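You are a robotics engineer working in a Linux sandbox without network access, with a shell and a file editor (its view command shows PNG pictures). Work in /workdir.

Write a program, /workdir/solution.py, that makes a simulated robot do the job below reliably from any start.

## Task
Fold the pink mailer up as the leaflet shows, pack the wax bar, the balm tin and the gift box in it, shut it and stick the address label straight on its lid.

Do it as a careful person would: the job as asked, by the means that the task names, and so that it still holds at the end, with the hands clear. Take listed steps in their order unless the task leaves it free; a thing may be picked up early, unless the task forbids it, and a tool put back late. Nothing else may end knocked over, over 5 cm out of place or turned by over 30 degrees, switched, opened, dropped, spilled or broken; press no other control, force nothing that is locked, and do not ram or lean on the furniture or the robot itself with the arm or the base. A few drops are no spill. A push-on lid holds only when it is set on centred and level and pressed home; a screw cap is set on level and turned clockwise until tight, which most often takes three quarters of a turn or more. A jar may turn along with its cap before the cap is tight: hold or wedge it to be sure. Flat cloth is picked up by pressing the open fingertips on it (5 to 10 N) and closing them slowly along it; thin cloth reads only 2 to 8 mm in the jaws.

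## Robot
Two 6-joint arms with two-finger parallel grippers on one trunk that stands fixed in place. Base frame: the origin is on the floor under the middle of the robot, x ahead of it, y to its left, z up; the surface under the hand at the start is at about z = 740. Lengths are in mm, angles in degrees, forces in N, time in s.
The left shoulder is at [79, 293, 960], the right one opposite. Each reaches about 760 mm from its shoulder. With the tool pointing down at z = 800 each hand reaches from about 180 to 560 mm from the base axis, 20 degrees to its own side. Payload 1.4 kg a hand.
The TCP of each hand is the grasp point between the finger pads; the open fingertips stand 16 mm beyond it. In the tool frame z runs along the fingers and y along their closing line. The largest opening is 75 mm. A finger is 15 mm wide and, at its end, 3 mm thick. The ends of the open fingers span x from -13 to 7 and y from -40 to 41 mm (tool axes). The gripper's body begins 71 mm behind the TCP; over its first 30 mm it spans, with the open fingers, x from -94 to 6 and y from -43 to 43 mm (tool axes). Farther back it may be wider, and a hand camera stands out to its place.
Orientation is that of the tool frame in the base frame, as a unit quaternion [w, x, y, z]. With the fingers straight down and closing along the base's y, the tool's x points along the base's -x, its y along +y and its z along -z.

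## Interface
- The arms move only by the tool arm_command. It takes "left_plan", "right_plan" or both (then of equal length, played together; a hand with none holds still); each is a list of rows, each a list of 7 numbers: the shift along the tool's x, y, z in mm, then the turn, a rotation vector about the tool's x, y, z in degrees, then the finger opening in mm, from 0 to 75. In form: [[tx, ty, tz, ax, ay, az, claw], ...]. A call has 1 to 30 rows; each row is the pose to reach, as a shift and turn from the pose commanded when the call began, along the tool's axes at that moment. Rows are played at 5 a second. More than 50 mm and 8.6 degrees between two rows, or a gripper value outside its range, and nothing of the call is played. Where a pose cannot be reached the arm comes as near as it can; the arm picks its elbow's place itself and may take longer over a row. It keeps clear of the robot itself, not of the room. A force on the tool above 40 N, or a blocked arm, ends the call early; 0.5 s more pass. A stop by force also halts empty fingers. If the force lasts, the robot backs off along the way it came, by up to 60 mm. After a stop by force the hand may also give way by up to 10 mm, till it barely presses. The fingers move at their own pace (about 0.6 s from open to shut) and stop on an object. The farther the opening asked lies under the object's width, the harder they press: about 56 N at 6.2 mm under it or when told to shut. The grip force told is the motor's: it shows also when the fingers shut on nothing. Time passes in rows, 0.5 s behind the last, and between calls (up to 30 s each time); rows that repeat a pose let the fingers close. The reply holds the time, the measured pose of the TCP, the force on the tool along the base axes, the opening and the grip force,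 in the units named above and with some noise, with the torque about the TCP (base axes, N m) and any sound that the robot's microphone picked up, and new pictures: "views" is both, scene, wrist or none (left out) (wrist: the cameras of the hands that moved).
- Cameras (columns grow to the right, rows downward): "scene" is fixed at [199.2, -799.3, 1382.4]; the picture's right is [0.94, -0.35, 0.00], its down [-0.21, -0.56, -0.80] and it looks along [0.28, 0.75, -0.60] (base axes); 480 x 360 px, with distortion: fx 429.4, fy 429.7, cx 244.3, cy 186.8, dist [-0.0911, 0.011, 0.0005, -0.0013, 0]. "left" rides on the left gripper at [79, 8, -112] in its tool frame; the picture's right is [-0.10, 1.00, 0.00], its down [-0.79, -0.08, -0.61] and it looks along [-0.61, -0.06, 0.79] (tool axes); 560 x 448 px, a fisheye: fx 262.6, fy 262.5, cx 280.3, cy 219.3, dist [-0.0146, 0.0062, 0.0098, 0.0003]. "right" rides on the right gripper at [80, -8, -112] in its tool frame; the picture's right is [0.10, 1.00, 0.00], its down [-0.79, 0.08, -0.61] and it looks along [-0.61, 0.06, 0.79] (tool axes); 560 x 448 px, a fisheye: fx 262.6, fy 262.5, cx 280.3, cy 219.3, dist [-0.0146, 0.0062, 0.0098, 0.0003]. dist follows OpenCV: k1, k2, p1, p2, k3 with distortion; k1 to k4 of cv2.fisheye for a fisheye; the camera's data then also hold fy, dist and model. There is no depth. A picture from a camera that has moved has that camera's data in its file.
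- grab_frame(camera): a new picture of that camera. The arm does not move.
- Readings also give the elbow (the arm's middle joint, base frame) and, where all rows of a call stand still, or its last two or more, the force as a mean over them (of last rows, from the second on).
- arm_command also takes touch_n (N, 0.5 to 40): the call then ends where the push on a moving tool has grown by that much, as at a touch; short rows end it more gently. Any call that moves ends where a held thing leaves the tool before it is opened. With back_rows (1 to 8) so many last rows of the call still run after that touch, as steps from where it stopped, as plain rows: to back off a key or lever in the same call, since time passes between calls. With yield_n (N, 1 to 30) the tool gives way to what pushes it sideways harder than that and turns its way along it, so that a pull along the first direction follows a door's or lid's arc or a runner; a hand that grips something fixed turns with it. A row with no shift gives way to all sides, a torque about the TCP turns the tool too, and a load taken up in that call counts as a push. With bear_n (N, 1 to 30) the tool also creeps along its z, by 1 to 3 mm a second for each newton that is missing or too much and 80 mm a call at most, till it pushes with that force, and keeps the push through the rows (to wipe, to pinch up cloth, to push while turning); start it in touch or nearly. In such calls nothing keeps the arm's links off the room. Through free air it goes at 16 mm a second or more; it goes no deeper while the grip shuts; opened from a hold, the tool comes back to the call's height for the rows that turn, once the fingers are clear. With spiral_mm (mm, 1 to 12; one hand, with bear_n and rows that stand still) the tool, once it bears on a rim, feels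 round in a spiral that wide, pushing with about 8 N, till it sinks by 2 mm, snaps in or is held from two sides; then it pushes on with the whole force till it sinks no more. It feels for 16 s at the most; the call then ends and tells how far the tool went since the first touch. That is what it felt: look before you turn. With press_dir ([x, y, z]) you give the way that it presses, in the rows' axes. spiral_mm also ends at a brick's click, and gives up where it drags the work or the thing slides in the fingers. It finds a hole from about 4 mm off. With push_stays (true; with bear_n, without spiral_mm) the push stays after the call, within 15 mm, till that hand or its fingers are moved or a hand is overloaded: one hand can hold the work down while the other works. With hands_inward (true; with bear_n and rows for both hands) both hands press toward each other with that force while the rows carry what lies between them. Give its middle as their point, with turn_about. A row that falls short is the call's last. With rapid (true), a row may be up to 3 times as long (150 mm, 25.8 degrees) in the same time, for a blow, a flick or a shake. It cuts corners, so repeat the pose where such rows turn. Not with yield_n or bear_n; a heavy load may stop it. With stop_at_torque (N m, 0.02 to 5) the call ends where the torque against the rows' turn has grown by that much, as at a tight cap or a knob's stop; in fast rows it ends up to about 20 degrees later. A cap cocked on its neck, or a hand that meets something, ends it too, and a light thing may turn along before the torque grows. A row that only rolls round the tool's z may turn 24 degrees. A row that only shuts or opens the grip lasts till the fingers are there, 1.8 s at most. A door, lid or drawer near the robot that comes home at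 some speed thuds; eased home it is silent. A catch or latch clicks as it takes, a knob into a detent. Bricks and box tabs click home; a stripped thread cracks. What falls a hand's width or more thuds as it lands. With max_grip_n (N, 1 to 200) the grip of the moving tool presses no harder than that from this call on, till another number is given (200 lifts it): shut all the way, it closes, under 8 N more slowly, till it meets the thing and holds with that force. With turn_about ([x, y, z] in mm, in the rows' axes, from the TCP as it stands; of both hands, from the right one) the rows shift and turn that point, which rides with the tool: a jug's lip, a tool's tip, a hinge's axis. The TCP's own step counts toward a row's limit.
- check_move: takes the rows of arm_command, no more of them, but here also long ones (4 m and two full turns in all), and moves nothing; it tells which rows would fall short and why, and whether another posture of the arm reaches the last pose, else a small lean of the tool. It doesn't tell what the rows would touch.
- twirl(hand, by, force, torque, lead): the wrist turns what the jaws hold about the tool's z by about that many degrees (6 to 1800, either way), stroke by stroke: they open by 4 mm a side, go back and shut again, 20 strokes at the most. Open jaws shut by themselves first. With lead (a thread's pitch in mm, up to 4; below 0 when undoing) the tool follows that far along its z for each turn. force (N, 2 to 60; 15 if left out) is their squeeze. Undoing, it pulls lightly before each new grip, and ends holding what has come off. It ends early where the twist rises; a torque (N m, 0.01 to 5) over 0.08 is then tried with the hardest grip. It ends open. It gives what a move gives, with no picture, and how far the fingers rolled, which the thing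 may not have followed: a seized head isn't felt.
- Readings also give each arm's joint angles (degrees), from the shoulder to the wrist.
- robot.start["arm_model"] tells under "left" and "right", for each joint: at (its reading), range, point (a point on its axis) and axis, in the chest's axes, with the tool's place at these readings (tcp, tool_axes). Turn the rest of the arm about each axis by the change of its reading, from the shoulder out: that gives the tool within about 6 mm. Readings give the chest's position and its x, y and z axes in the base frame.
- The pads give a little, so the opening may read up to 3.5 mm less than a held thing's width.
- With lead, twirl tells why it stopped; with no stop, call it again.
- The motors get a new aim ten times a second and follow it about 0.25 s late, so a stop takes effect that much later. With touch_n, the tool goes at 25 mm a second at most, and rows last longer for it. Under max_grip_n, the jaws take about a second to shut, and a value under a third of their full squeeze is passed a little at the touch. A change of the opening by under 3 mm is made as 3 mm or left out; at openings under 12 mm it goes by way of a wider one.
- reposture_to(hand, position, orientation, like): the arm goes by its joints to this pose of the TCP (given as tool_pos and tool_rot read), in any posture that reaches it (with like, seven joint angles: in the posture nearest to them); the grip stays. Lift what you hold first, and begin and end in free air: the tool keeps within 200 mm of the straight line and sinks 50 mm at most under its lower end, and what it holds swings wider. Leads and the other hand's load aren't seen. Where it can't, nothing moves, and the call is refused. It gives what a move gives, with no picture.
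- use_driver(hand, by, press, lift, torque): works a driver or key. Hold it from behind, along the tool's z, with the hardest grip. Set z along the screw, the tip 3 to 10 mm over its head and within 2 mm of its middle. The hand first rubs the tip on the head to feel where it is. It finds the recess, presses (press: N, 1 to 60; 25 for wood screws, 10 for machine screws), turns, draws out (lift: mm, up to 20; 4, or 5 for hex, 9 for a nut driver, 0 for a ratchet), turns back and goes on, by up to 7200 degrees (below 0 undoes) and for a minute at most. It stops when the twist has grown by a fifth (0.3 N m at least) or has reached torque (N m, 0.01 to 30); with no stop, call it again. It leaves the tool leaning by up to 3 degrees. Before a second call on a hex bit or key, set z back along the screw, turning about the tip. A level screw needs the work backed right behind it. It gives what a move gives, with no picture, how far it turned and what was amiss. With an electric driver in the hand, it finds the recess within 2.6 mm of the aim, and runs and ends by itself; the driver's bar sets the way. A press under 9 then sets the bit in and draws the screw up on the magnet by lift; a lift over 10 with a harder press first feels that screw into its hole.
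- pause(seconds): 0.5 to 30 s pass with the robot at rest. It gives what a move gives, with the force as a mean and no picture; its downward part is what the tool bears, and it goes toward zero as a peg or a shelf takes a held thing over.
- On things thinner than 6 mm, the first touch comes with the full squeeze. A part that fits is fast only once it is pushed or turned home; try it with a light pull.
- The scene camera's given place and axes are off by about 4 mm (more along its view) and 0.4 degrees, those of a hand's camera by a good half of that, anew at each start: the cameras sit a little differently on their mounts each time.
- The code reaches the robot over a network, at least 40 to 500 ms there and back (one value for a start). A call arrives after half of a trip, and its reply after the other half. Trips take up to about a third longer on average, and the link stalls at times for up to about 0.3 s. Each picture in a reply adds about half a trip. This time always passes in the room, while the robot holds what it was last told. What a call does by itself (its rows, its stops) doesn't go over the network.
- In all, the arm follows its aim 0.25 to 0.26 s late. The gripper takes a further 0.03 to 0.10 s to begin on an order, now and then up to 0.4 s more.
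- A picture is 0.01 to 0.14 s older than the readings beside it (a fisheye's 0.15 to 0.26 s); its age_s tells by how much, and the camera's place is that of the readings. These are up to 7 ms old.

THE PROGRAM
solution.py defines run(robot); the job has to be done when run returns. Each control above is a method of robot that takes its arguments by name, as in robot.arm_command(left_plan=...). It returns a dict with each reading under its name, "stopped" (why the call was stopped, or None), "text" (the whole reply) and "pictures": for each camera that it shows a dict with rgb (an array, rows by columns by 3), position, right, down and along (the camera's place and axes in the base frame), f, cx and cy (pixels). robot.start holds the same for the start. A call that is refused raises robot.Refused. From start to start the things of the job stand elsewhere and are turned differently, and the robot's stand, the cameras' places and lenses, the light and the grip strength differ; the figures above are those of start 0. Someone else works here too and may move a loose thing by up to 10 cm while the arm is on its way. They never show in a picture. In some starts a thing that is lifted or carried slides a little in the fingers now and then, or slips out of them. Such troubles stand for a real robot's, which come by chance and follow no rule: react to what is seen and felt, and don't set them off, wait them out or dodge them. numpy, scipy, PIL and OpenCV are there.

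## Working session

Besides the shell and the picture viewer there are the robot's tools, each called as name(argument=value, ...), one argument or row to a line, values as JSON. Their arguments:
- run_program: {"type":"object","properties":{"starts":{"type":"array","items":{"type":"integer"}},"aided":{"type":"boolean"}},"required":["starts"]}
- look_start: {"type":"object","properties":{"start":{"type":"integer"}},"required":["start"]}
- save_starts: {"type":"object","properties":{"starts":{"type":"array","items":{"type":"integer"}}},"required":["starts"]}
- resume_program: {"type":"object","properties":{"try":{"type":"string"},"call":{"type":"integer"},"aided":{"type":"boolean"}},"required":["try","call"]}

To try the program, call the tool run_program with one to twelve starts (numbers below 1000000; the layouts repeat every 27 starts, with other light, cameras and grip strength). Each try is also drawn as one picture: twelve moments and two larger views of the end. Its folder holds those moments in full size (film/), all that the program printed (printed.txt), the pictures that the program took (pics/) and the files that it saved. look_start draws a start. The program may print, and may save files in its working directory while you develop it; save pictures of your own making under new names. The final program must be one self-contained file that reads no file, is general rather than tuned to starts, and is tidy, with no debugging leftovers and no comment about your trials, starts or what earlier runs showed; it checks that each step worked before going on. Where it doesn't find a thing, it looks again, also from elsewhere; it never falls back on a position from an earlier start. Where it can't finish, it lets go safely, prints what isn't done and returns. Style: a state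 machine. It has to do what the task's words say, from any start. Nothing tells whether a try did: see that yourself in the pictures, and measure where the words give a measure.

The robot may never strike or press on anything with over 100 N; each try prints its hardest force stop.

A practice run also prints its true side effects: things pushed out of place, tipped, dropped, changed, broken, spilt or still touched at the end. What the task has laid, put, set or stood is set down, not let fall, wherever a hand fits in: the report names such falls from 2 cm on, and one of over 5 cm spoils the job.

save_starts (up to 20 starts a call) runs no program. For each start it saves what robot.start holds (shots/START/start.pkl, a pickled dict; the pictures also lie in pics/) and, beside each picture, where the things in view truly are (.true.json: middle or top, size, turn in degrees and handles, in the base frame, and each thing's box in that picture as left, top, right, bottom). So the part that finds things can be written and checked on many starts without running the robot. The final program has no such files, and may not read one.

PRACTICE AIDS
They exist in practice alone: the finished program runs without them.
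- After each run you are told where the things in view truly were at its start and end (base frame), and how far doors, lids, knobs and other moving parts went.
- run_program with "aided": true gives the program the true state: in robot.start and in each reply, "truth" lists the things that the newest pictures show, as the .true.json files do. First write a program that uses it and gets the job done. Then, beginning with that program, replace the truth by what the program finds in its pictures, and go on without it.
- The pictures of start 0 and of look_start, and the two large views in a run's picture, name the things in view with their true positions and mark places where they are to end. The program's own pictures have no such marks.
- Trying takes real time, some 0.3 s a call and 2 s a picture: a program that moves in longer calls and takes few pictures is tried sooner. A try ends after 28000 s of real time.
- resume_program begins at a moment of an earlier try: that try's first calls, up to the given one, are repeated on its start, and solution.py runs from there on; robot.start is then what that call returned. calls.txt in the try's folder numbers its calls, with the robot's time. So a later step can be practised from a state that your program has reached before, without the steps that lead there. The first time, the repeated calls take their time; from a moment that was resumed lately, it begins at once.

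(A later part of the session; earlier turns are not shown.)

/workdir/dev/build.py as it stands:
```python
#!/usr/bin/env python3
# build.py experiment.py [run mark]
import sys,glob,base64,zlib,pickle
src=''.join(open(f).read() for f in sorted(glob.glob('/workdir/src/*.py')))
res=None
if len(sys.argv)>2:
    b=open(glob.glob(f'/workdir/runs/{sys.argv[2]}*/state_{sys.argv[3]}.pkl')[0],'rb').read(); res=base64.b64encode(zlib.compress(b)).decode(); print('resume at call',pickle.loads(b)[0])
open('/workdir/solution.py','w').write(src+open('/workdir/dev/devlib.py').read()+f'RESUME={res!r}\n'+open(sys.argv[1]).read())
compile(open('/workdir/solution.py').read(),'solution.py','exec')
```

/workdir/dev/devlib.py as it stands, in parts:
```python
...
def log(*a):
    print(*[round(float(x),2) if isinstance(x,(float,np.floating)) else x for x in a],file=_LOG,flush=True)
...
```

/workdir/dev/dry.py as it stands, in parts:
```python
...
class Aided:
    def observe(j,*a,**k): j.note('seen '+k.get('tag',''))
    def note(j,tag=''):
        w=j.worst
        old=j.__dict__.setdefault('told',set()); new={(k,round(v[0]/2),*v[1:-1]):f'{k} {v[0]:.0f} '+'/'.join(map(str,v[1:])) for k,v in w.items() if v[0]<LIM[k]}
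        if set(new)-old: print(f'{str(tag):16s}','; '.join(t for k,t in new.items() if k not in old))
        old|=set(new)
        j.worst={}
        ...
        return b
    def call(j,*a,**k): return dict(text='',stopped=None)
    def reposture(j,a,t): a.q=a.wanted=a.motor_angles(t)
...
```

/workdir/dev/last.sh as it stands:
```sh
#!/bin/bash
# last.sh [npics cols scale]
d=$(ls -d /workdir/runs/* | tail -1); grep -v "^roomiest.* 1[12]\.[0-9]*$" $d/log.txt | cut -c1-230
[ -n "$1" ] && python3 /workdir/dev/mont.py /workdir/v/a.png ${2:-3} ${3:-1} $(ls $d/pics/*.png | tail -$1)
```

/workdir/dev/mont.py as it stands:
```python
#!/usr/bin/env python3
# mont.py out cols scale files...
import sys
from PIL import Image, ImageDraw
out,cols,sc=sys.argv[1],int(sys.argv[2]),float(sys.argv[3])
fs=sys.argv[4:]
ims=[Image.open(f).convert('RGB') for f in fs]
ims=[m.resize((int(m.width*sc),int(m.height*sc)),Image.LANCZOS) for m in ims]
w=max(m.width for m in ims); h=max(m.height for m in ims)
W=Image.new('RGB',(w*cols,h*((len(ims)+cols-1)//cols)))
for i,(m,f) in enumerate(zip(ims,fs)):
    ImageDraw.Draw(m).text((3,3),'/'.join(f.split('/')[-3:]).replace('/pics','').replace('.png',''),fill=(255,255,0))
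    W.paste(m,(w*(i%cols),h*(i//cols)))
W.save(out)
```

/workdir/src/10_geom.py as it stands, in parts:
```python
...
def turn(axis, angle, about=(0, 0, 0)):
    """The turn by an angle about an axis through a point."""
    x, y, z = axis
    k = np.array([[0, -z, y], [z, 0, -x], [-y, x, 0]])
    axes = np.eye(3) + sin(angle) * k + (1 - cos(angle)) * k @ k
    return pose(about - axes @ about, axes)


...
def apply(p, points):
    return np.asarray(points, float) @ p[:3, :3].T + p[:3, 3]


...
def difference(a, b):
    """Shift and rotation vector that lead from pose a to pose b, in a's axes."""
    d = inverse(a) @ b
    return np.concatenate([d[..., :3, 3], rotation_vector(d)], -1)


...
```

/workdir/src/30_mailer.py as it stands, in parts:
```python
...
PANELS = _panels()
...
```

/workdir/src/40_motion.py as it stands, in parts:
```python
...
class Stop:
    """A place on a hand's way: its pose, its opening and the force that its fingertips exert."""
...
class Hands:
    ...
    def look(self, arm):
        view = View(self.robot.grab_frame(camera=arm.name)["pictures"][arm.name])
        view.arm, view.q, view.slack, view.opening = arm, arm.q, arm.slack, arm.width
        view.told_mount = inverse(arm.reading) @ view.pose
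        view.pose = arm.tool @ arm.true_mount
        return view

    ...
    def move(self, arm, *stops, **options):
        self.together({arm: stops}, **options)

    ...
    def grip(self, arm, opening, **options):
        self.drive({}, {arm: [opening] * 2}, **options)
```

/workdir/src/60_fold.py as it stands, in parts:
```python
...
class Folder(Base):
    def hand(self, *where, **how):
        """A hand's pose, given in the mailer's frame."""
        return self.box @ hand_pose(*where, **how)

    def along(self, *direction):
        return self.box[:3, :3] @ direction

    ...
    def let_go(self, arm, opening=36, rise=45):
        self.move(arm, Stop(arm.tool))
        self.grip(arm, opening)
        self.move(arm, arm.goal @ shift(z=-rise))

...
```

```bash
cd /workdir && dev/last.sh 6 3 0.9
```

```text
[174] light [402.0, 9.0, 746.0] 3.0 2 front=90 back=83 LFE=90 LBE=90 LO=90 LT=63 LI=117 RFE=90 RBE=90 RO=90 RT=69 RI=111 | l (-7,93,45) (-2,3,-3) F(2,-1,0) w9 r (-6,-85,33) (5,5,6) F(1,1,1) w9
[175] slid [399.0, 7.0, 741.0] 3.0 0 RT=66 RI=114 | l (-9,92,38) (-4,2,3) F(-1,2,22) w9 r (-9,-85,32) (2,4,5) F(2,3,0) w9
[176] slid LT=66 LI=114 | l (-10,93,31) (-5,3,11) F(-4,4,27) w9
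[178] hard [399.0, 7.0, 742.0] 2.0 0  | l (-10,93,34) (0,0,3) F(-1,1,0) w8
[181] R light [410.0, 5.0, 745.0] 4.0 2 front=89 back=84 RT=64 RI=116 | l (-1,91,37) (9,-2,6) F(1,0,0) w8 r (17,-87,25) (-5,3,-3) F(0,-1,1) w9
[183] 20 [409.0, 6.0, 744.0] 4.0 2 LT=65 LI=115 | r (19,-84,25) (-3,6,5) F(-3,-3,17) w9
[185] 15 back=83 | l (-2,91,36) (8,-2,5) F(3,1,-1) w8 r (18,-85,23) (-4,5,8) F(-5,-4,27) w9
[187] 12 [409.0, 7.0, 743.0] 5.0 1  | r (16,-85,20) (-6,5,8) F(-5,-4,34) w9
[189] 12 [408.0, 7.0, 743.0] 5.0 1 back=82 | r (18,-83,21) (-4,7,9) F(0,-3,38) w9
[193] seen  [409.9  10.2] 4.94 front=88 back=82 LFE=90 LBE=90 LO=90 LT=64 LI=116 RFE=89 RBE=89 RO=89 RT=56 RI=100
[196] seen  [409.4  11.6] 4.58 front=88 back=82 LFE=89 LO=88 LT=55 LI=97 RFE=90 RBE=90 RO=90 RT=61 RI=119
== mark end 196 t 492.0
real 80.53 cpu 1.27 pics 7
```

```bash
cd /workdir && sed -i 's/    def call(j,\*a,\*\*k)/    def look(j,a): pass\n    def call(j,*a,**k)/' dev/dry.py && cat > exp/e11.py <<'E'
class Job(Aided,Folder): pass
def experiment(j):
    L,R=j.arms
    def st(a,x,z,p,down=0): return Stop(j.hand((x,a.side*90,z),0,p),None,-down*Z,{a.name+k:90 for k in(' top',' inner',' outer',' front ear',' back ear')})
    def n(t): j.note(t); log('    grip',j.reply['left_grip_force'],L.width)
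    j.grip(L,0,max_grip_n=5); n('light')
    j.move(L,st(L,-9,31,25,9),st(L,-9,20,25,9),stride=2); n('slid')
    j.move(L,st(L,-9,14,25,14),stride=2); n('slid')
    j.move(L,Stop(L.tool)); j.grip(L,14); n('open'); j.move(L,st(L,18,30,46),stride=4,twist=3); n('moved'); j.grip(L,0,max_grip_n=5); n('light')
    for z,f in((20,8),(12,12),(8,18),(8,26)):
        j.move(L,st(L,18,z,50,f),stride=2); j.look(R); n(z)
    j.look(L)
    j.move(L,Stop(L.tool)); j.grip(L,40); j.observe(L)
E
python3 dev/build.py exp/e11.py 033 left
```

```text
resume at call 160
```

resume_program(
  try="033_start13",
  call=160,
  aided=true,
)

```text
start 13: the program ran to its end; ended at 449 s after 15 calls; force stops 1, the hardest at 44 N; side effects: order box right front ear is still touched; order box right back ear is still touched; order box left side is still touched; order box left inner is still touched; picture: runs/035_start13/film.png
truly, at the start (base frame, mm): pink mailer middle [380.0, -39.0, 741.0], turned -100.0 degrees; wax bar middle [434.0, 320.0, 753.0], turned -90.0 degrees; pink mailer inside top [384.0, -39.0, 743.0], turned -100.0 degrees; balm tin middle [346.0, 315.0, 753.0], turned -79.0 degrees; gift box middle [522.0, 325.0, 753.0], turned -83.0 degrees; address label middle [439.0, -390.0, 815.0], turned -100.0 degrees; pink mailer left inner wall middle [415.0, 155.0, 741.0], turned to 0.0 degrees (shut 90.0, open 0.0); pink mailer left wall top middle [409.0, 121.0, 741.0], turned to 0.0 degrees (shut 90.0, open 0.0); pink mailer left front ear middle [315.0, 90.0, 741.0], turned to -0.0 degrees (shut 90.0, open 0.0); order tray middle [434.0, 320.0, 744.0], turned -87.0 degrees; pink mailer left outer wall middle [403.0, 85.0, 741.0],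 turned to -0.0 degrees (shut 90.0, open 0.0); label feeder middle [476.0, -396.0, 777.0], turned -100.0 degrees; pink mailer left back ear middle [487.0, 59.0, 741.0], turned to 0.0 degrees (shut 90.0, open 0.0); pink mailer right inner wall middle [345.0, -233.0, 741.0], turned to 0.0 degrees (shut 90.0, open 0.0); pink mailer front wall middle [293.0, -23.0, 741.0], turned to 0.0 degrees (shut 90.0, open 0.0); pink mailer right wall top middle [351.0, -198.0, 741.0], turned to 0.0 degrees (shut 90.0, open 0.0)
truly, at the end (base frame, mm): pink mailer middle [402.0, 3.0, 742.0], turned -90.0 degrees; wax bar middle [434.0, 320.0, 753.0], turned -90.0 degrees; balm tin middle [346.0, 315.0, 753.0], turned -79.0 degrees; gift box middle [522.0, 325.0, 753.0], turned -83.0 degrees; address label middle [439.0, -390.0, 815.0], turned -100.0 degrees; pink mailer left outer wall middle [401.0, 96.0, 774.0], turned to 90.3 degrees (shut 90.0, open 0.0); pink mailer left inner wall middle [401.0, 90.0, 777.0], turned to 115.3 degrees (shut 90.0, open 0.0); pink mailer left front ear middle [370.0, 92.0, 772.0], turned to 89.8 degrees (shut 90.0, open 0.0); pink mailer right front ear middle [372.0, -88.0, 772.0], turned to 89.7 degrees (shut 90.0, open 0.0); pink mailer left wall top middle [401.0, 92.0, 808.0], turned to 64.5 degrees (shut 90.0, open 0.0); pink mailer right outer wall middle [402.0, -119.0, 757.0], turned to 29.2 degrees (shut 90.0, open 0.0); pink mailer left back ear middle [434.0, 93.0, 774.0], turned to 89.9 degrees (shut 90.0, open 0.0); pink mailer right back ear middle [435.0, -87.0, 774.0], turned to 90.0 degrees (shut 90.0, open 0.0); pink mailer right wall top middle [403.0, -150.0, 775.0], turned to 1.1 degrees (shut 90.0, open 0.0); pink mailer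 right inner wall middle [403.0, -181.0, 793.0], turned to 1.2 degrees (shut 90.0, open 0.0); pink mailer front wall middle [346.0, 2.0, 774.0], turned to 91.2 degrees (shut 90.0, open 0.0)
truly, parts that move: pink mailer left inner wall turns from 90 (shut) to 0 (open) degrees: 0 at the start, 0 to 115.3 on the way, 115.3 at the end; pink mailer left wall top turns from 90 (shut) to 0 (open) degrees: 0 at the start, 0 to 70.7 on the way, 64.5 at the end; pink mailer left front ear turns from 90 (shut) to 0 (open) degrees: -0 at the start, -0 to 89.9 on the way, 89.8 at the end; pink mailer left outer wall turns from 90 (shut) to 0 (open) degrees: -0 at the start, -0 to 90.4 on the way, 90.3 at the end; pink mailer left back ear turns from 90 (shut) to 0 (open) degrees: 0 at the start, 0 to 89.9 on the way, 89.9 at the end; pink mailer right inner wall turns from 90 (shut) to 0 (open) degrees: 0 at the start, 0 to 1.3 on the way, 1.2 at the end; pink mailer front wall turns from 90 (shut) to 0 (open) degrees: 0 at the start, 0 to 91.4 on the way, 91.2 at the end; pink mailer right wall top turns from 90 (shut) to 0 (open) degrees: 0 at the start, 0 to 1.2 on the way, 1.1 at the end
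CRASH
```

```bash
cd /workdir && dev/last.sh 4 2 1.2
```

```text
[161] light [399.0, 3.0, 741.0] 2.0 0 front=91 back=87 LFE=90 LBE=90 LO=90 LT=69 LI=111 RFE=90 RBE=90 RO=29 RT=1 RI=1 | l (-9,90,31) (2,0,3) F(0,-1,4) w9 r (4,-88,12) (-1,-1,0) F(0,0,6) w2
    grip 29.0 8.6
[162] slid [399.0, 3.0, 742.0] 2.0 0  | l (-8,89,31) (1,-1,11) F(-3,2,21) w9
    grip 29.0 8.6
[163] slid [399.0, 2.0, 742.0] 2.0 0  | l (-9,89,28) (0,-1,14) F(-3,1,26) w9
    grip 28.6 8.6
[165] open [400.0, 3.0, 741.0] 2.0 0 LT=65 LI=108 | l (-7,87,31) (2,-2,4) F(-1,-1,0) w14
    grip 1.0 13.9
[166] moved [401.0, 3.0, 742.0] 1.0 0 LT=63 LI=111 | l (10,87,25) (-8,-3,-5) F(-1,0,0) w14
    grip 0.8 13.9
[167] light [402.0, 3.0, 742.0] 1.0 0 LT=64 LI=115 | l (11,88,25) (-7,-2,-5) F(-1,0,0) w9
    grip 23.3 8.6
[169] 20 [402.0, 3.0, 741.0] 0.0 0  | l (15,88,26) (-3,-2,6) F(-6,2,18) w9
    grip 23.7 8.6
[171] 12  | l (13,89,22) (-5,-1,10) F(-10,5,29) w9
    grip 23.7 8.6
[173] 8  | l (13,90,22) (-5,0,14) F(-9,6,38) w9
    grip 24.0 8.6
  ! 174 stops so far: 1, the hardest at 44 N
  ! 174 stopped in row 2 (left hand): the force on the tool passed its limit at 44 N (the readings are from after the stop); the commanded pose is now the measured one
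  ! 175 stops so far: 1, the hardest at 44 N
Traceback (most recent call last):
  File "solution.py", line 1236, in run
    try: experiment(j)
  File "solution.py", line 1308, in experiment
    j.move(L,st(L,18,z,50,f),stride=2); j.look(R); n(z)
  File "solution.py", line 798, in move
    self.together({arm: stops}, **options)
  File "solution.py", line 795, in together
    self.play(runs, **options)
  File "solution.py", line 778, in play
    self.drive(*[{arm: rows[:, i, part] for i, arm in enumerate(runs)} for part in (slice(6), 6, slice(7, 10))],
  File "solution.py", line 773, in drive
    raise (Slipped if "left the tool" in why else Trouble)(f"the arm was stopped: {why}")
<run_path>.Trouble: the arm was stopped: stopped in row 2 (left hand): the force on the tool passed its limit at 44 N (the readings are from after the stop); the commanded pose is now the measured one

== mark end 175 t 449.1
real 52.35 cpu 1.11 pics 3
```

```bash
cd /workdir && cat > exp/e11.py <<'E'
class Job(Aided,Folder): pass
def experiment(j):
    L,R=j.arms
    def st(a,x,z,p,down=0): return Stop(j.hand((x,a.side*90,z),0,p),None,-down*Z,{a.name+k:90 for k in(' top',' inner',' outer',' front ear',' back ear')})
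    def n(t): j.note(t); log('    grip',j.reply['left_grip_force'],L.width,j.robot.ang['left top'],j.robot.ang['left inner'])
    j.grip(L,13,max_grip_n=200); j.move(L,st(L,-5,46,28),stride=4); j.grip(L,7.5); n('light')
    j.move(L,st(L,-5,46,28,9),st(L,-5,35,28,9),stride=2); n('slid')
    j.move(L,st(L,-5,20,28,12),stride=2); n('slid')
    j.move(L,Stop(L.tool)); j.grip(L,13); n('open'); j.move(L,st(L,18,34,48),stride=4,twist=3); n('moved'); j.grip(L,8.4); n('light')
    for z,f in((26,6),(20,8),(18,14),(18,22)):
        j.move(L,st(L,18,z,50,f),stride=2); n(z)
    j.look(R); j.look(L)
    j.move(L,Stop(L.tool)); j.grip(L,40); j.observe(L)
E
python3 dev/build.py exp/e11.py 033 left
```

```text
resume at call 160
```

resume_program(
  try="033_start13",
  call=160,
  aided=true,
)

```text
start 13: the program ran to its end; ended at 455 s after 18 calls; force stops 0; side effects: order box right front ear is still touched; order box right back ear is still touched; picture: runs/036_start13/film.png
truly, at the start (base frame, mm): pink mailer middle [380.0, -39.0, 741.0], turned -100.0 degrees; wax bar middle [434.0, 320.0, 753.0], turned -90.0 degrees; pink mailer inside top [384.0, -39.0, 743.0], turned -100.0 degrees; balm tin middle [346.0, 315.0, 753.0], turned -79.0 degrees; gift box middle [522.0, 325.0, 753.0], turned -83.0 degrees; address label middle [439.0, -390.0, 815.0], turned -100.0 degrees; pink mailer left inner wall middle [415.0, 155.0, 741.0], turned to 0.0 degrees (shut 90.0, open 0.0); pink mailer left wall top middle [409.0, 121.0, 741.0], turned to 0.0 degrees (shut 90.0, open 0.0); pink mailer left front ear middle [315.0, 90.0, 741.0], turned to -0.0 degrees (shut 90.0, open 0.0); order tray middle [434.0, 320.0, 744.0], turned -87.0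 degrees; pink mailer left outer wall middle [403.0, 85.0, 741.0], turned to -0.0 degrees (shut 90.0, open 0.0); label feeder middle [476.0, -396.0, 777.0], turned -100.0 degrees; pink mailer left back ear middle [487.0, 59.0, 741.0], turned to 0.0 degrees (shut 90.0, open 0.0); pink mailer right inner wall middle [345.0, -233.0, 741.0], turned to 0.0 degrees (shut 90.0, open 0.0); pink mailer front wall middle [293.0, -23.0, 741.0], turned to 0.0 degrees (shut 90.0, open 0.0); pink mailer right wall top middle [351.0, -198.0, 741.0], turned to 0.0 degrees (shut 90.0, open 0.0)
truly, at the end (base frame, mm): pink mailer middle [401.0, 3.0, 742.0], turned -90.0 degrees; wax bar middle [434.0, 320.0, 753.0], turned -90.0 degrees; balm tin middle [346.0, 315.0, 753.0], turned -79.0 degrees; gift box middle [522.0, 325.0, 753.0], turned -83.0 degrees; address label middle [439.0, -390.0, 815.0], turned -100.0 degrees; pink mailer left inner wall middle [400.0, 90.0, 776.0], turned to 102.4 degrees (shut 90.0, open 0.0); pink mailer left outer wall middle [400.0, 97.0, 774.0], turned to 89.7 degrees (shut 90.0, open 0.0); pink mailer right front ear middle [371.0, -87.0, 772.0], turned to 89.6 degrees (shut 90.0, open 0.0); pink mailer left wall top middle [400.0, 93.0, 807.0], turned to 76.8 degrees (shut 90.0, open 0.0); pink mailer left front ear middle [369.0, 93.0, 772.0], turned to 89.5 degrees (shut 90.0, open 0.0); pink mailer right outer wall middle [402.0, -119.0, 758.0], turned to 29.3 degrees (shut 90.0, open 0.0); pink mailer left back ear middle [433.0, 93.0, 774.0], turned to 89.5 degrees (shut 90.0, open 0.0); pink mailer right back ear middle [435.0, -87.0, 774.0], turned to 89.9 degrees (shut 90.0, open 0.0); pink mailer right wall top middle [402.0, -150.0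, 775.0], turned to 1.1 degrees (shut 90.0, open 0.0); pink mailer right inner wall middle [402.0, -180.0, 794.0], turned to 1.2 degrees (shut 90.0, open 0.0); pink mailer front wall middle [345.0, 3.0, 774.0], turned to 91.2 degrees (shut 90.0, open 0.0)
truly, parts that move: pink mailer left inner wall turns from 90 (shut) to 0 (open) degrees: 0 at the start, 0 to 110.9 on the way, 102.4 at the end; pink mailer left wall top turns from 90 (shut) to 0 (open) degrees: 0 at the start, 0 to 78 on the way, 76.8 at the end; pink mailer left front ear turns from 90 (shut) to 0 (open) degrees: -0 at the start, -0 to 89.9 on the way, 89.5 at the end; pink mailer left outer wall turns from 90 (shut) to 0 (open) degrees: -0 at the start, -0 to 90.4 on the way, 89.7 at the end; pink mailer left back ear turns from 90 (shut) to 0 (open) degrees: 0 at the start, 0 to 90 on the way, 89.5 at the end; pink mailer right inner wall turns from 90 (shut) to 0 (open) degrees: 0 at the start, 0 to 1.2 on the way, 1.2 at the end; pink mailer front wall turns from 90 (shut) to 0 (open) degrees: 0 at the start, 0 to 91.3 on the way, 91.2 at the end; pink mailer right wall top turns from 90 (shut) to 0 (open) degrees: 0 at the start, 0 to 1.1 on the way, 1.1 at the end
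```

```bash
cd /workdir && dev/last.sh 3 3 1
```

```text
[163] light [400.0, 4.0, 743.0] 2.0 1 front=91 back=87 LFE=90 LBE=90 LO=90 LT=71 LI=109 RFE=90 RBE=90 RO=29 RT=1 RI=1 | l (-8,89,42) (-3,-1,-4) F(3,-2,0) w9 r (4,-87,12) (-1,0,0) F(0,0,5) w2
    grip 33.8 8.6 71.2 108.9
[164] slid [399.0, 4.0, 741.0] 2.0 0  | l (-8,89,40) (-3,-1,5) F(-1,0,16) w9
    grip 33.9 8.6 71.2 108.9
[165] slid  | l (-10,90,36) (-5,0,16) F(-6,3,29) w9
    grip 33.7 8.6 71.3 108.8
[167] open [399.0, 4.0, 742.0] 2.0 0 LT=67 LI=107 | l (-9,88,40) (1,-2,4) F(-1,0,0) w13
    grip 1.4 13.0 66.8 106.7
[168] moved [401.0, 4.0, 742.0] 1.0 0 LT=65 LI=110 | l (10,88,30) (-8,-2,-4) F(-1,-1,1) w13
    grip 1.3 12.8 65.3 110.1
[169] light [401.0, 3.0, 742.0] 1.0 0 LT=70 | l (11,89,30) (-7,-1,-4) F(0,0,1) w9
    grip 24.6 8.8 70.4 109.6
[170] 26 [401.0, 3.0, 741.0] 1.0 0  | l (13,89,30) (-5,-1,4) F(-6,3,16) w9
    grip 24.6 8.8 70.3 109.8
[171] 20 [401.0, 3.0, 741.0] 0.0 0  | l (14,88,31) (-4,-2,11) F(-10,4,24) w9
    grip 25.3 8.8 70.4 109.6
[172] 18  | l (13,90,27) (-5,0,9) F(-10,5,29) w9
    grip 25.5 8.8 70.7 109.4
[173] 18 LT=74 LI=106 | l (13,90,26) (-5,0,8) F(-6,2,33) w9
    grip 25.2 9.0 73.7 106.4
[178] seen  [402.2   7. ] 0.73 front=91 back=87 LFE=90 LO=90 LT=77 LI=102 RFE=90 RBE=90 RO=29 RT=1 RI=1
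== mark end 178 t 454.4
real 77.39 cpu 1.1 pics 3
```

```bash
cd /workdir && sed -i 's/j.grip(L,7.5)/j.grip(L,10.0)/; s/j.grip(L,8.4)/j.grip(L,10.8)/; s/j.grip(L,13/j.grip(L,14/g; s/((26,6),(20,8),(18,14),(18,22))/((26,4),(24,8),(22,14),(22,22))/' exp/e11.py && python3 dev/build.py exp/e11.py 033 left
```

```text
resume at call 160
```

resume_program(
  try="033_start13",
  call=160,
  aided=true,
)

```text
start 13: the program ran to its end; ended at 456 s after 18 calls; force stops 0; side effects: order box right front ear is still touched; order box right back ear is still touched; order box left inner is still touched; order box left roll is still touched; picture: runs/037_start13/film.png
truly, at the start (base frame, mm): pink mailer middle [380.0, -39.0, 741.0], turned -100.0 degrees; wax bar middle [434.0, 320.0, 753.0], turned -90.0 degrees; pink mailer inside top [384.0, -39.0, 743.0], turned -100.0 degrees; balm tin middle [346.0, 315.0, 753.0], turned -79.0 degrees; gift box middle [522.0, 325.0, 753.0], turned -83.0 degrees; address label middle [439.0, -390.0, 815.0], turned -100.0 degrees; pink mailer left inner wall middle [415.0, 155.0, 741.0], turned to 0.0 degrees (shut 90.0, open 0.0); pink mailer left wall top middle [409.0, 121.0, 741.0], turned to 0.0 degrees (shut 90.0, open 0.0); pink mailer left front ear middle [315.0, 90.0, 741.0], turned to -0.0 degrees (shut 90.0, open 0.0); order tray middle [434.0, 320.0, 744.0], turned -87.0 degrees; pink mailer left outer wall middle [403.0, 85.0, 741.0], turned to -0.0 degrees (shut 90.0, open 0.0); label feeder middle [476.0, -396.0, 777.0], turned -100.0 degrees; pink mailer left back ear middle [487.0, 59.0, 741.0], turned to 0.0 degrees (shut 90.0, open 0.0); pink mailer right inner wall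 middle [345.0, -233.0, 741.0], turned to 0.0 degrees (shut 90.0, open 0.0); pink mailer front wall middle [293.0, -23.0, 741.0], turned to 0.0 degrees (shut 90.0, open 0.0); pink mailer right wall top middle [351.0, -198.0, 741.0], turned to 0.0 degrees (shut 90.0, open 0.0)
truly, at the end (base frame, mm): pink mailer middle [402.0, 3.0, 741.0], turned -90.0 degrees; wax bar middle [434.0, 320.0, 753.0], turned -90.0 degrees; balm tin middle [346.0, 315.0, 753.0], turned -79.0 degrees; gift box middle [522.0, 325.0, 753.0], turned -83.0 degrees; address label middle [439.0, -390.0, 815.0], turned -100.0 degrees; pink mailer left outer wall middle [402.0, 97.0, 774.0], turned to 88.7 degrees (shut 90.0, open 0.0); pink mailer left inner wall middle [402.0, 81.0, 780.0], turned to 102.4 degrees (shut 90.0, open 0.0); pink mailer right front ear middle [371.0, -87.0, 772.0], turned to 89.7 degrees (shut 90.0, open 0.0); pink mailer left front ear middle [371.0, 93.0, 772.0], turned to 89.5 degrees (shut 90.0, open 0.0); pink mailer right outer wall middle [402.0, -119.0, 758.0], turned to 29.3 degrees (shut 90.0, open 0.0); pink mailer left wall top middle [402.0, 95.0, 808.0], turned to 58.4 degrees (shut 90.0, open 0.0); pink mailer right back ear middle [435.0, -87.0, 774.0], turned to 90.0 degrees (shut 90.0, open 0.0); pink mailer right wall top middle [402.0, -150.0, 775.0], turned to 1.1 degrees (shut 90.0, open 0.0); pink mailer right inner wall middle [402.0, -180.0, 794.0], turned to 1.2 degrees (shut 90.0, open 0.0); pink mailer front wall middle [346.0, 3.0, 774.0], turned to 91.1 degrees (shut 90.0, open 0.0); pink mailer back wall middle [460.0, 3.0, 774.0], turned to 87.2 degrees (shut 90.0, open 0.0)
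truly, parts that move: pink mailer left inner wall turns from 90 (shut) to 0 (open) degrees: 0 at the start, 0 to 117.1 on the way, 102.4 at the end; pink mailer left wall top turns from 90 (shut) to 0 (open) degrees: 0 at the start, 0 to 69.1 on the way, 58.4 at the end; pink mailer left front ear turns from 90 (shut) to 0 (open) degrees: -0 at the start, -0 to 89.8 on the way, 89.5 at the end; pink mailer left outer wall turns from 90 (shut) to 0 (open) degrees: -0 at the start, -0 to 90.3 on the way, 88.7 at the end; pink mailer left back ear turns from 90 (shut) to 0 (open) degrees: 0 at the start, 0 to 89.8 on the way, 89.4 at the end; pink mailer right inner wall turns from 90 (shut) to 0 (open) degrees: 0 at the start, 0 to 1.2 on the way, 1.2 at the end; pink mailer front wall turns from 90 (shut) to 0 (open) degrees: 0 at the start, 0 to 91.3 on the way, 91.1 at the end; pink mailer right wall top turns from 90 (shut) to 0 (open) degrees: 0 at the start, 0 to 1.1 on the way, 1.1 at the end
```

```bash
cd /workdir && dev/last.sh 3 3 1
```

```text
[163] light [400.0, 4.0, 742.0] 2.0 0 front=91 back=87 LFE=90 LBE=90 LO=90 LT=69 LI=109 RFE=90 RBE=90 RO=29 RT=1 RI=1 | l (-6,89,46) (-1,-1,0) F(1,-1,0) w10 r (4,-87,12) (-1,0,0) F(0,-1,5) w2
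    grip 1.9 10.1 69.1 108.9
[164] slid [399.0, 4.0, 741.0] 2.0 0 LT=67 LI=113 | l (-24,89,19) (-19,-1,-16) F(1,0,4) w10
    grip 0.9 10.1 66.7 113.1
[165] slid  | l (-22,89,17) (-17,-1,-3) F(0,1,16) w10
    grip 0.6 10.1 66.3 113.4
[167] open [399.0, 4.0, 742.0] 2.0 0 LT=64 LI=110 | l (-23,89,17) (-1,0,0) F(1,0,0) w14
    grip 1.6 14.5 64.3 110.5
[168] moved [403.0, 4.0, 742.0] 0.0 1 LT=61 LI=113 | l (9,88,27) (-9,-2,-7) F(-1,-1,1) w14
    grip 1.4 14.5 60.7 113.1
[169] light [403.0, 4.0, 742.0] 0.0 0 LT=63 LI=117 | l (13,90,29) (-5,0,-5) F(-1,0,0) w9
    grip 4.9 9.2 62.6 117.1
[170] 26 [403.0, 3.0, 741.0] 0.0 0 LI=115 | l (14,88,24) (-4,-2,-2) F(1,1,5) w11
    grip 0.0 10.9 63.2 115.0
[171] 24 [403.0, 3.0, 742.0] 0.0 0  | l (15,87,24) (-3,-3,0) F(1,1,13) w11
    grip 0.1 10.9 63.2 114.9
[172] 22  | l (16,87,22) (-2,-3,0) F(2,1,22) w11
    grip 0.6 11.1 63.1 114.9
[173] 22 [402.0, 3.0, 742.0] 0.0 0 LT=64 | l (15,89,17) (-3,-1,-5) F(6,-3,22) w9
    grip 41.8 9.0 63.9 115.9
[178] seen  [403.4   6.7] 0.21 front=91 back=87 LFE=90 LBE=89 LO=89 LT=58 LI=102 RFE=90 RBE=90 RO=29 RT=1 RI=1
== mark end 178 t 455.4
real 78.08 cpu 1.01 pics 3
```

```bash
cd /workdir && cat > exp/e11.py <<'E'
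class Job(Aided,Folder): pass
def experiment(j):
    L,R=j.arms
    if DRY:
        j.angles={k:90 for k in PANELS if k not in('lid','tuck','left wing','right wing','right outer','right top','right inner')}
        j.reposture(L,j.hand((-9,90,31),0,25)); L.opening=9; j.reposture(R,j.hand((4,-88,12),0,29)); R.opening=2
    A={'left'+k:90 for k in(' top',' inner',' outer',' front ear',' back ear')}
    def n(t):
        j.note(t)
        if not DRY: log('    grip',j.reply['left_grip_force'],L.width,j.robot.ang['left top'],j.robot.ang['left inner'],difference(L.goal,L.tool)[3:])
    j.grip(L,0,max_grip_n=200); n('hard'); t0=L.tool
    for lean in(8,16,24,30):
        j.move(L,Stop(turn(j.along(1,0,0),lean,apply(j.box,(0,95,66)))@t0,None,-10*Z,A),twist=3); n(lean)
    j.grip(L,40); j.move(L,Stop(t0,angles=A)); n('open'); j.let_go(L,40,55); j.observe(L)
    def st(z,f): return Stop(j.hand((0,87,z),0,20,at=(7,0,15.2)),0,-f*Z,A)
    j.move(L,st(85,0),st(85,0),st(85,0),st(70,0),stride=5)
    for f in(5,10,15,22): j.move(L,st(68,f)); n(f)
    j.move(L,st(85,0),stride=3); n('up')
E
python3 dev/dry.py exp/e11.py 401 6 2; python3 dev/build.py exp/e11.py 033 left
```

```text
===== 401.0 6.0 2.0
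8                hands 8 wrist motor/wrist motor/0; card 3 knuckles/right wing/r/0; finger -3 finger -1/right front ear/r/0
16               hands -7 wrist motor/wrist motor/0
24               hands -20 wrist motor/wrist motor/0
30               hands -22 wrist motor/wrist motor/0
open             hands -18 wrist motor/wrist motor/0
5                card -8 knuckles/lid/l/3
10               card -8 knuckles/left wing/l/0
up               card -7 plate/tuck/l/0
resume at call 160
```

```bash
cd /workdir && ls . src dev exp runs && wc -l src/* dev/* && cat src/30_mailer.py
```

```text
.:
dev
exp
pics
runs
shots
solution.py
src
start0
v

dev:
build.py
cam0.py
devlib.py
dry.py
flat0.py
kin0.py
last.sh
layouts.py
lib.py
lib0.py
mont.py
plot.py
t1.py
t10.py
t11.py
t12.py
t2.py
t3.py
t4.py
t5.py
t6.py
t7.py
t8.py
t9.py
zoom.py

exp:
e1.py
e10.py
e11.py
e2.py
e3.py
e4.py
e5.py
e6.py
e7.py
e8.py
e9.py

runs:
002_start0
003_start0
003_start1
003_start2
004_start0
004_start13
005_start13
006_start13
007_start13
008_start13
009_start13
010_start13
011_start13
012_start13
013_start13
014_start13
015_start13
016_start13
017_start13
018_start0
018_start13
018_start15
018_start16
019_start13
020_start13
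021_start13
022_start13
023_start13
024_start13
025_start13
026_start13
027_start13
028_start13
029_start13
030_start13
031_start13
032_start13
033_start13
034_start13
035_start13
036_start13
037_start13

src:
10_geom.py
15_view.py
20_arm.py
30_mailer.py
35_room.py
40_motion.py
45_plan.py
50_job.py
60_fold.py
   96 src/10_geom.py
   98 src/15_view.py
  187 src/20_arm.py
  203 src/30_mailer.py
   91 src/35_room.py
  148 src/40_motion.py
   71 src/45_plan.py
   41 src/50_job.py
  245 src/60_fold.py
    9 dev/build.py
   17 dev/cam0.py
  116 dev/devlib.py
   60 dev/dry.py
   77 dev/flat0.py
   46 dev/kin0.py
    4 dev/last.sh
   10 dev/layouts.py
   34 dev/lib.py
   23 dev/lib0.py
   14 dev/mont.py
    9 dev/plot.py
   11 dev/t1.py
    2 dev/t10.py
   19 dev/t11.py
   12 dev/t12.py
   29 dev/t2.py
   29 dev/t3.py
   16 dev/t4.py
   23 dev/t5.py
    9 dev/t6.py
   35 dev/t7.py
   15 dev/t8.py
   14 dev/t9.py
    8 dev/zoom.py
 1821 total

# ---------------------------------------------------------------- the mailer
# Its frame lies on the table under the middle of its floor: x runs from the
# front wall to the lid, y to the left. Outlines are those of the flat blank.

CARD = 3.0
HALF_DEPTH, HALF_WIDTH, WALL = 56.5, 93.3, 65.0
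LID_DEPTH, LID_HALF_WIDTH, EAR_AT, SIDE_FLAP = 109.1, 81.8, 90.0, 133.9
SIDES = {1: "left", -1: "right"}


def _panels():
    """name -> (parent, point on the crease, crease axis, outline)."""
    def whole(half):
        return half + [(x, -y) for x, y in half[::-1]]

    rim = HALF_DEPTH + WALL
    lip = rim + LID_DEPTH
    table = {
        "floor": (None, (0, 0), Z, whole([(-HALF_DEPTH, HALF_WIDTH), (HALF_DEPTH, HALF_WIDTH)])),
        "front": ("floor", (-HALF_DEPTH, 0), Y,
                  whole([(-111, 2.5), (-114, 8), (-rim, 10.5), (-rim, EAR_AT), (-HALF_DEPTH, EAR_AT)])),
        "back": ("floor", (HALF_DEPTH, 0), -Y, whole([(HALF_DEPTH, EAR_AT), (rim, EAR_AT)])),
        "lid": ("back", (rim, 0), -Y, whole([(rim, LID_HALF_WIDTH), (lip, LID_HALF_WIDTH)])),
        "tuck": ("lid", (lip, 0), -Y, whole([(lip, 77.4), (270, 77.1), (279, 74.3), (286, 67), (289, 58)])),
    }
    ear = [(58.8, EAR_AT), (59.1, 137.9), (62.6, 141.7), (102.9, 141.7), (117.1, 117), (119.3, EAR_AT)]
    wing = [(123.6, LID_HALF_WIDTH), (124.8, 89), (128.8, 100), (137.3, 112.3), (150.3, 124.6),
            (169.8, 137.5), (204.1, 137.5), (223.7, LID_HALF_WIDTH)]
    for side, name in SIDES.items():
        for part, parent, outline in [
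            ("front ear", "front", [(-x, y) for x, y in ear[::-1]]),
            ("back ear", "back", ear),
            ("wing", "lid", wing),
            ("outer", "floor", [(-57.8, HALF_WIDTH), (-57.8, 158.3), (57.8, 158.3), (57.8, HALF_WIDTH)]),
            ("top", name + " outer", [(-54, 158.3), (-53.8, 165.2), (53.8, 165.2), (54, 158.3)]),
            ("inner", name + " top", [(-53.8, 165.2), (-50.9, 227.2), (50.9, 227.2), (53.8, 165.2)]),
        ]:
            table[f"{name} {part}"] = (parent, (0, side * outline[0][1]), side * X,
                                       [(x, side * y) for x, y in outline][::side])
    return {name: (parent, np.r_[point, CARD / 2], axis, np.array([(x, y, CARD / 2) for x, y in outline]))
            for name, (parent, point, axis, outline) in table.items()}


PANELS = _panels()


def inside(outline, points):
    """Which points lie within a flat outline."""
    x, y = points[..., 0], points[..., 1]
    result = np.zeros(x.shape, bool)
    for a, b in zip(outline, np.roll(outline, 1, 0)):
        if a[1] != b[1]:
            result ^= ((a[1] > y) != (b[1] > y)) & (x < a[0] + (y - a[1]) * (b[0] - a[0]) / (b[1] - a[1]))
    return result


def edge_samples(outline, spacing=4.0):
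    """Points along a clockwise outline, each with its tangent and outward direction."""
    rows = []
    for a, b in zip(outline, np.roll(outline, -1, 0)):
        length, along = np.linalg.norm(b - a), unit(b - a)
        count = int(max(length - 3, 0) / spacing)
        rows += [(a + along * (length / 2 + (i - (count - 1) / 2) * spacing), along, np.cross(Z, along))
                 for i in range(count)]
    return np.array(rows)


def _blank_edge():
    samples = np.vstack([edge_samples(panel[3]) for panel in PANELS.values()])
    for gap in (2, 6):
        beyond = samples[:, 0] + gap * samples[:, 2]
        samples = samples[~np.any([inside(panel[3], beyond) for panel in PANELS.values()], 0)]
    samples[:, 0, 2] = CARD
    return samples


BLANK_EDGE = _blank_edge()


def placed(frame, samples):
    """Edge samples carried to a pose: points, tangents, outward directions."""
    turned = samples @ frame[:3, :3].T
    return turned[:, 0] + frame[:3, 3], turned[:, 1], turned[:, 2]


def panel_poses(frame, angles):
    poses = {"floor": frame}
    for name, (parent, point, axis, _) in PANELS.items():
        if parent:
            poses[name] = poses[parent] @ turn(axis, angles.get(name, 0.0), point)
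    return poses


def pink_mask(view):
    red, _, blue = np.moveaxis(view.rgb, -1, 0)
    return (cv2.GaussianBlur(view.pink, (0, 0), 0.8) > 0.065) & (red > blue) & (blue > 0.5 * red) & (red > 85)


def find_blank(views):
    """Rough pose of the flat blank, and the share of it that was seen."""
    cell, half = 5.0, 64
    xs, ys = np.arange(-200, 1050, cell), np.arange(-750, 750, cell)
    grid = np.stack([*np.meshgrid(xs, ys, indexing="ij"), np.full((len(xs), len(ys)), TABLE_Z)], -1)
    votes = np.zeros(grid.shape[:2], np.float32)
    for view in views:
        votes += sample(np.where(pink_mask(view), 1.0, -1.0 * (view.light > 85)), view.project(grid), 0)
    votes = np.clip(votes, -1, 1)
    best = (-1.0, None)
    for yaw in np.arange(-180, 180, 3.0):
        shape = np.zeros((2 * half + 1, 2 * half + 1), np.float32)
        for panel in PANELS.values():
            corners = apply(turn(Z, yaw), panel[3])[:, 1::-1] / cell + half
            cv2.fillPoly(shape, [np.round(corners).astype(np.int32)], 1)
        _, score, _, (j, i) = cv2.minMaxLoc(cv2.matchTemplate(votes, shape, cv2.TM_CCORR))
        if score / shape.sum() > best[0]:
            best = score / shape.sum(), on_table(xs[i + half], ys[j + half], yaw)
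    return best[::-1]


def pink_edges(view, points, along, outward, reach):
    """Where pink ends near each edge point: pixels, normals and which were found."""
    pixels, normals = edge_normals(view, points, along, outward)
    line = across(pixels, normals, reach)
    light = sample(view.light, line, 0)
    not_the_hand = light[:, 10:] > 0.55 * light[:, :-10]
    offset, height = strongest(fall(sample(view.pink, line)) * not_the_hand * (light[:, :-10] > 60))
    return pixels + normals * offset[:, None], normals, height > 0.055


def camera_over_blank(view, blank):
    """The camera's pose in the flat blank's frame, with a root of its information."""
    for reach in (36, 24, 12, 5, 3):
        points, along, outward = placed(blank, BLANK_EDGE)
        pixels, normals, found = pink_edges(view, points, along, outward, reach)
        local = apply(inverse(view.pose), points[found])

        def misses(six):
            return ((view.lens(apply(inverse(nudge(six)), local)) - pixels[found]) * normals[found]).sum(1)

        six, information = settle(misses, np.zeros(6), 0, [4, 4, 4, 1.5, 1.5, 1.5], reach / 5)
        view.pose = view.pose @ nudge(six)
    if np.sum(np.abs(misses(six)) < 0.7) < 90:
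        return None
    covariance = np.linalg.inv(information) + np.diag([0.4] * 3 + [0.1] * 3)**2
    return inverse(blank) @ view.pose, np.linalg.cholesky(np.linalg.inv(covariance)).T


def finger_edges(opening):
    """Edge samples of the fingers' outer sides, as the hand's camera sees them."""
    rows = [((5.8, 0, 15.2), Y, Z)] * 4 * int(opening < 2)
    for z in np.r_[11:-11:-3, -17:-43:-3]:
        y, slope = (5.28 - 0.18 * z, -0.18) if z > -13 else (2.3 - 0.42 * z, -0.42)
        rows += [((5.8, side * (y + opening / 2), z), (0, side * slope, 1), side * Y) for side in SIDES]
    return np.array(rows, float).transpose(1, 0, 2)


def mount_from_fingers(arm, views):
    """Shift of a hand's camera on its mount, from where the fingers show."""
    x = mean = np.array([0, 0, 0, -2.07])        # the last is the overlap of shut fingers

    def edges(view, x):
        view.pose = pose(x[:3]) @ arm.mount
        return finger_edges(view.opening if view.opening > 2 else min(x[3], 0))

    def misses(x):
        parts = []
        for view, pixels, normals, found in seen:
            points = edges(view, x)[0]
            parts.append(((view.project(points) - pixels) * normals).sum(1)[found])
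        return np.hstack(parts)

    for reach in (12, 8, 4, 3):
        seen = []
        for view in views:
            pixels, normals = edge_normals(view, *edges(view, x))
            offset, height = strongest(-fall(sample(view.light, across(pixels, normals, reach))))
            seen.append((view, pixels + normals * offset[:, None], normals, height > 35))
        x = settle(misses, x, mean, [2.5, 2.5, 2.5, 0.4], reach / 6)[0]
    return x[:3]


def calibrate_arms(arms, sights, mounts, blank):
    """Set the arms' errors from camera poses over the blank; gives its pose and the misfit."""
    size = len(Arm.ERROR_MEAN)

    def misses(x):
        frame = blank @ shift(x[-3], x[-2]) @ turn(Z, x[-1])
        parts = []
        for arm, errors in zip(arms, x[:-3].reshape(-1, size)):
            arm.errors = errors
            parts.append((errors[15:18] - mounts[arm]) / 0.5)
        for view, camera, root in sights:
            expected = view.arm.true_pose(view.q, view.slack) @ view.arm.true_mount
            parts.append(root @ difference(frame @ camera, expected))
        return np.hstack(parts)

    mean = np.r_[Arm.ERROR_MEAN, Arm.ERROR_MEAN, 0, 0, 0]
    spread = np.r_[Arm.ERROR_SPREAD, Arm.ERROR_SPREAD, 50, 50, 20]
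    x = settle(misses, mean, mean, spread, 1000, 2)[0]
    x = settle(misses, x, mean, spread, 4, 2)[0]
    return blank @ shift(x[-3], x[-2]) @ turn(Z, x[-1]), np.sqrt(np.mean(misses(x)**2))
```

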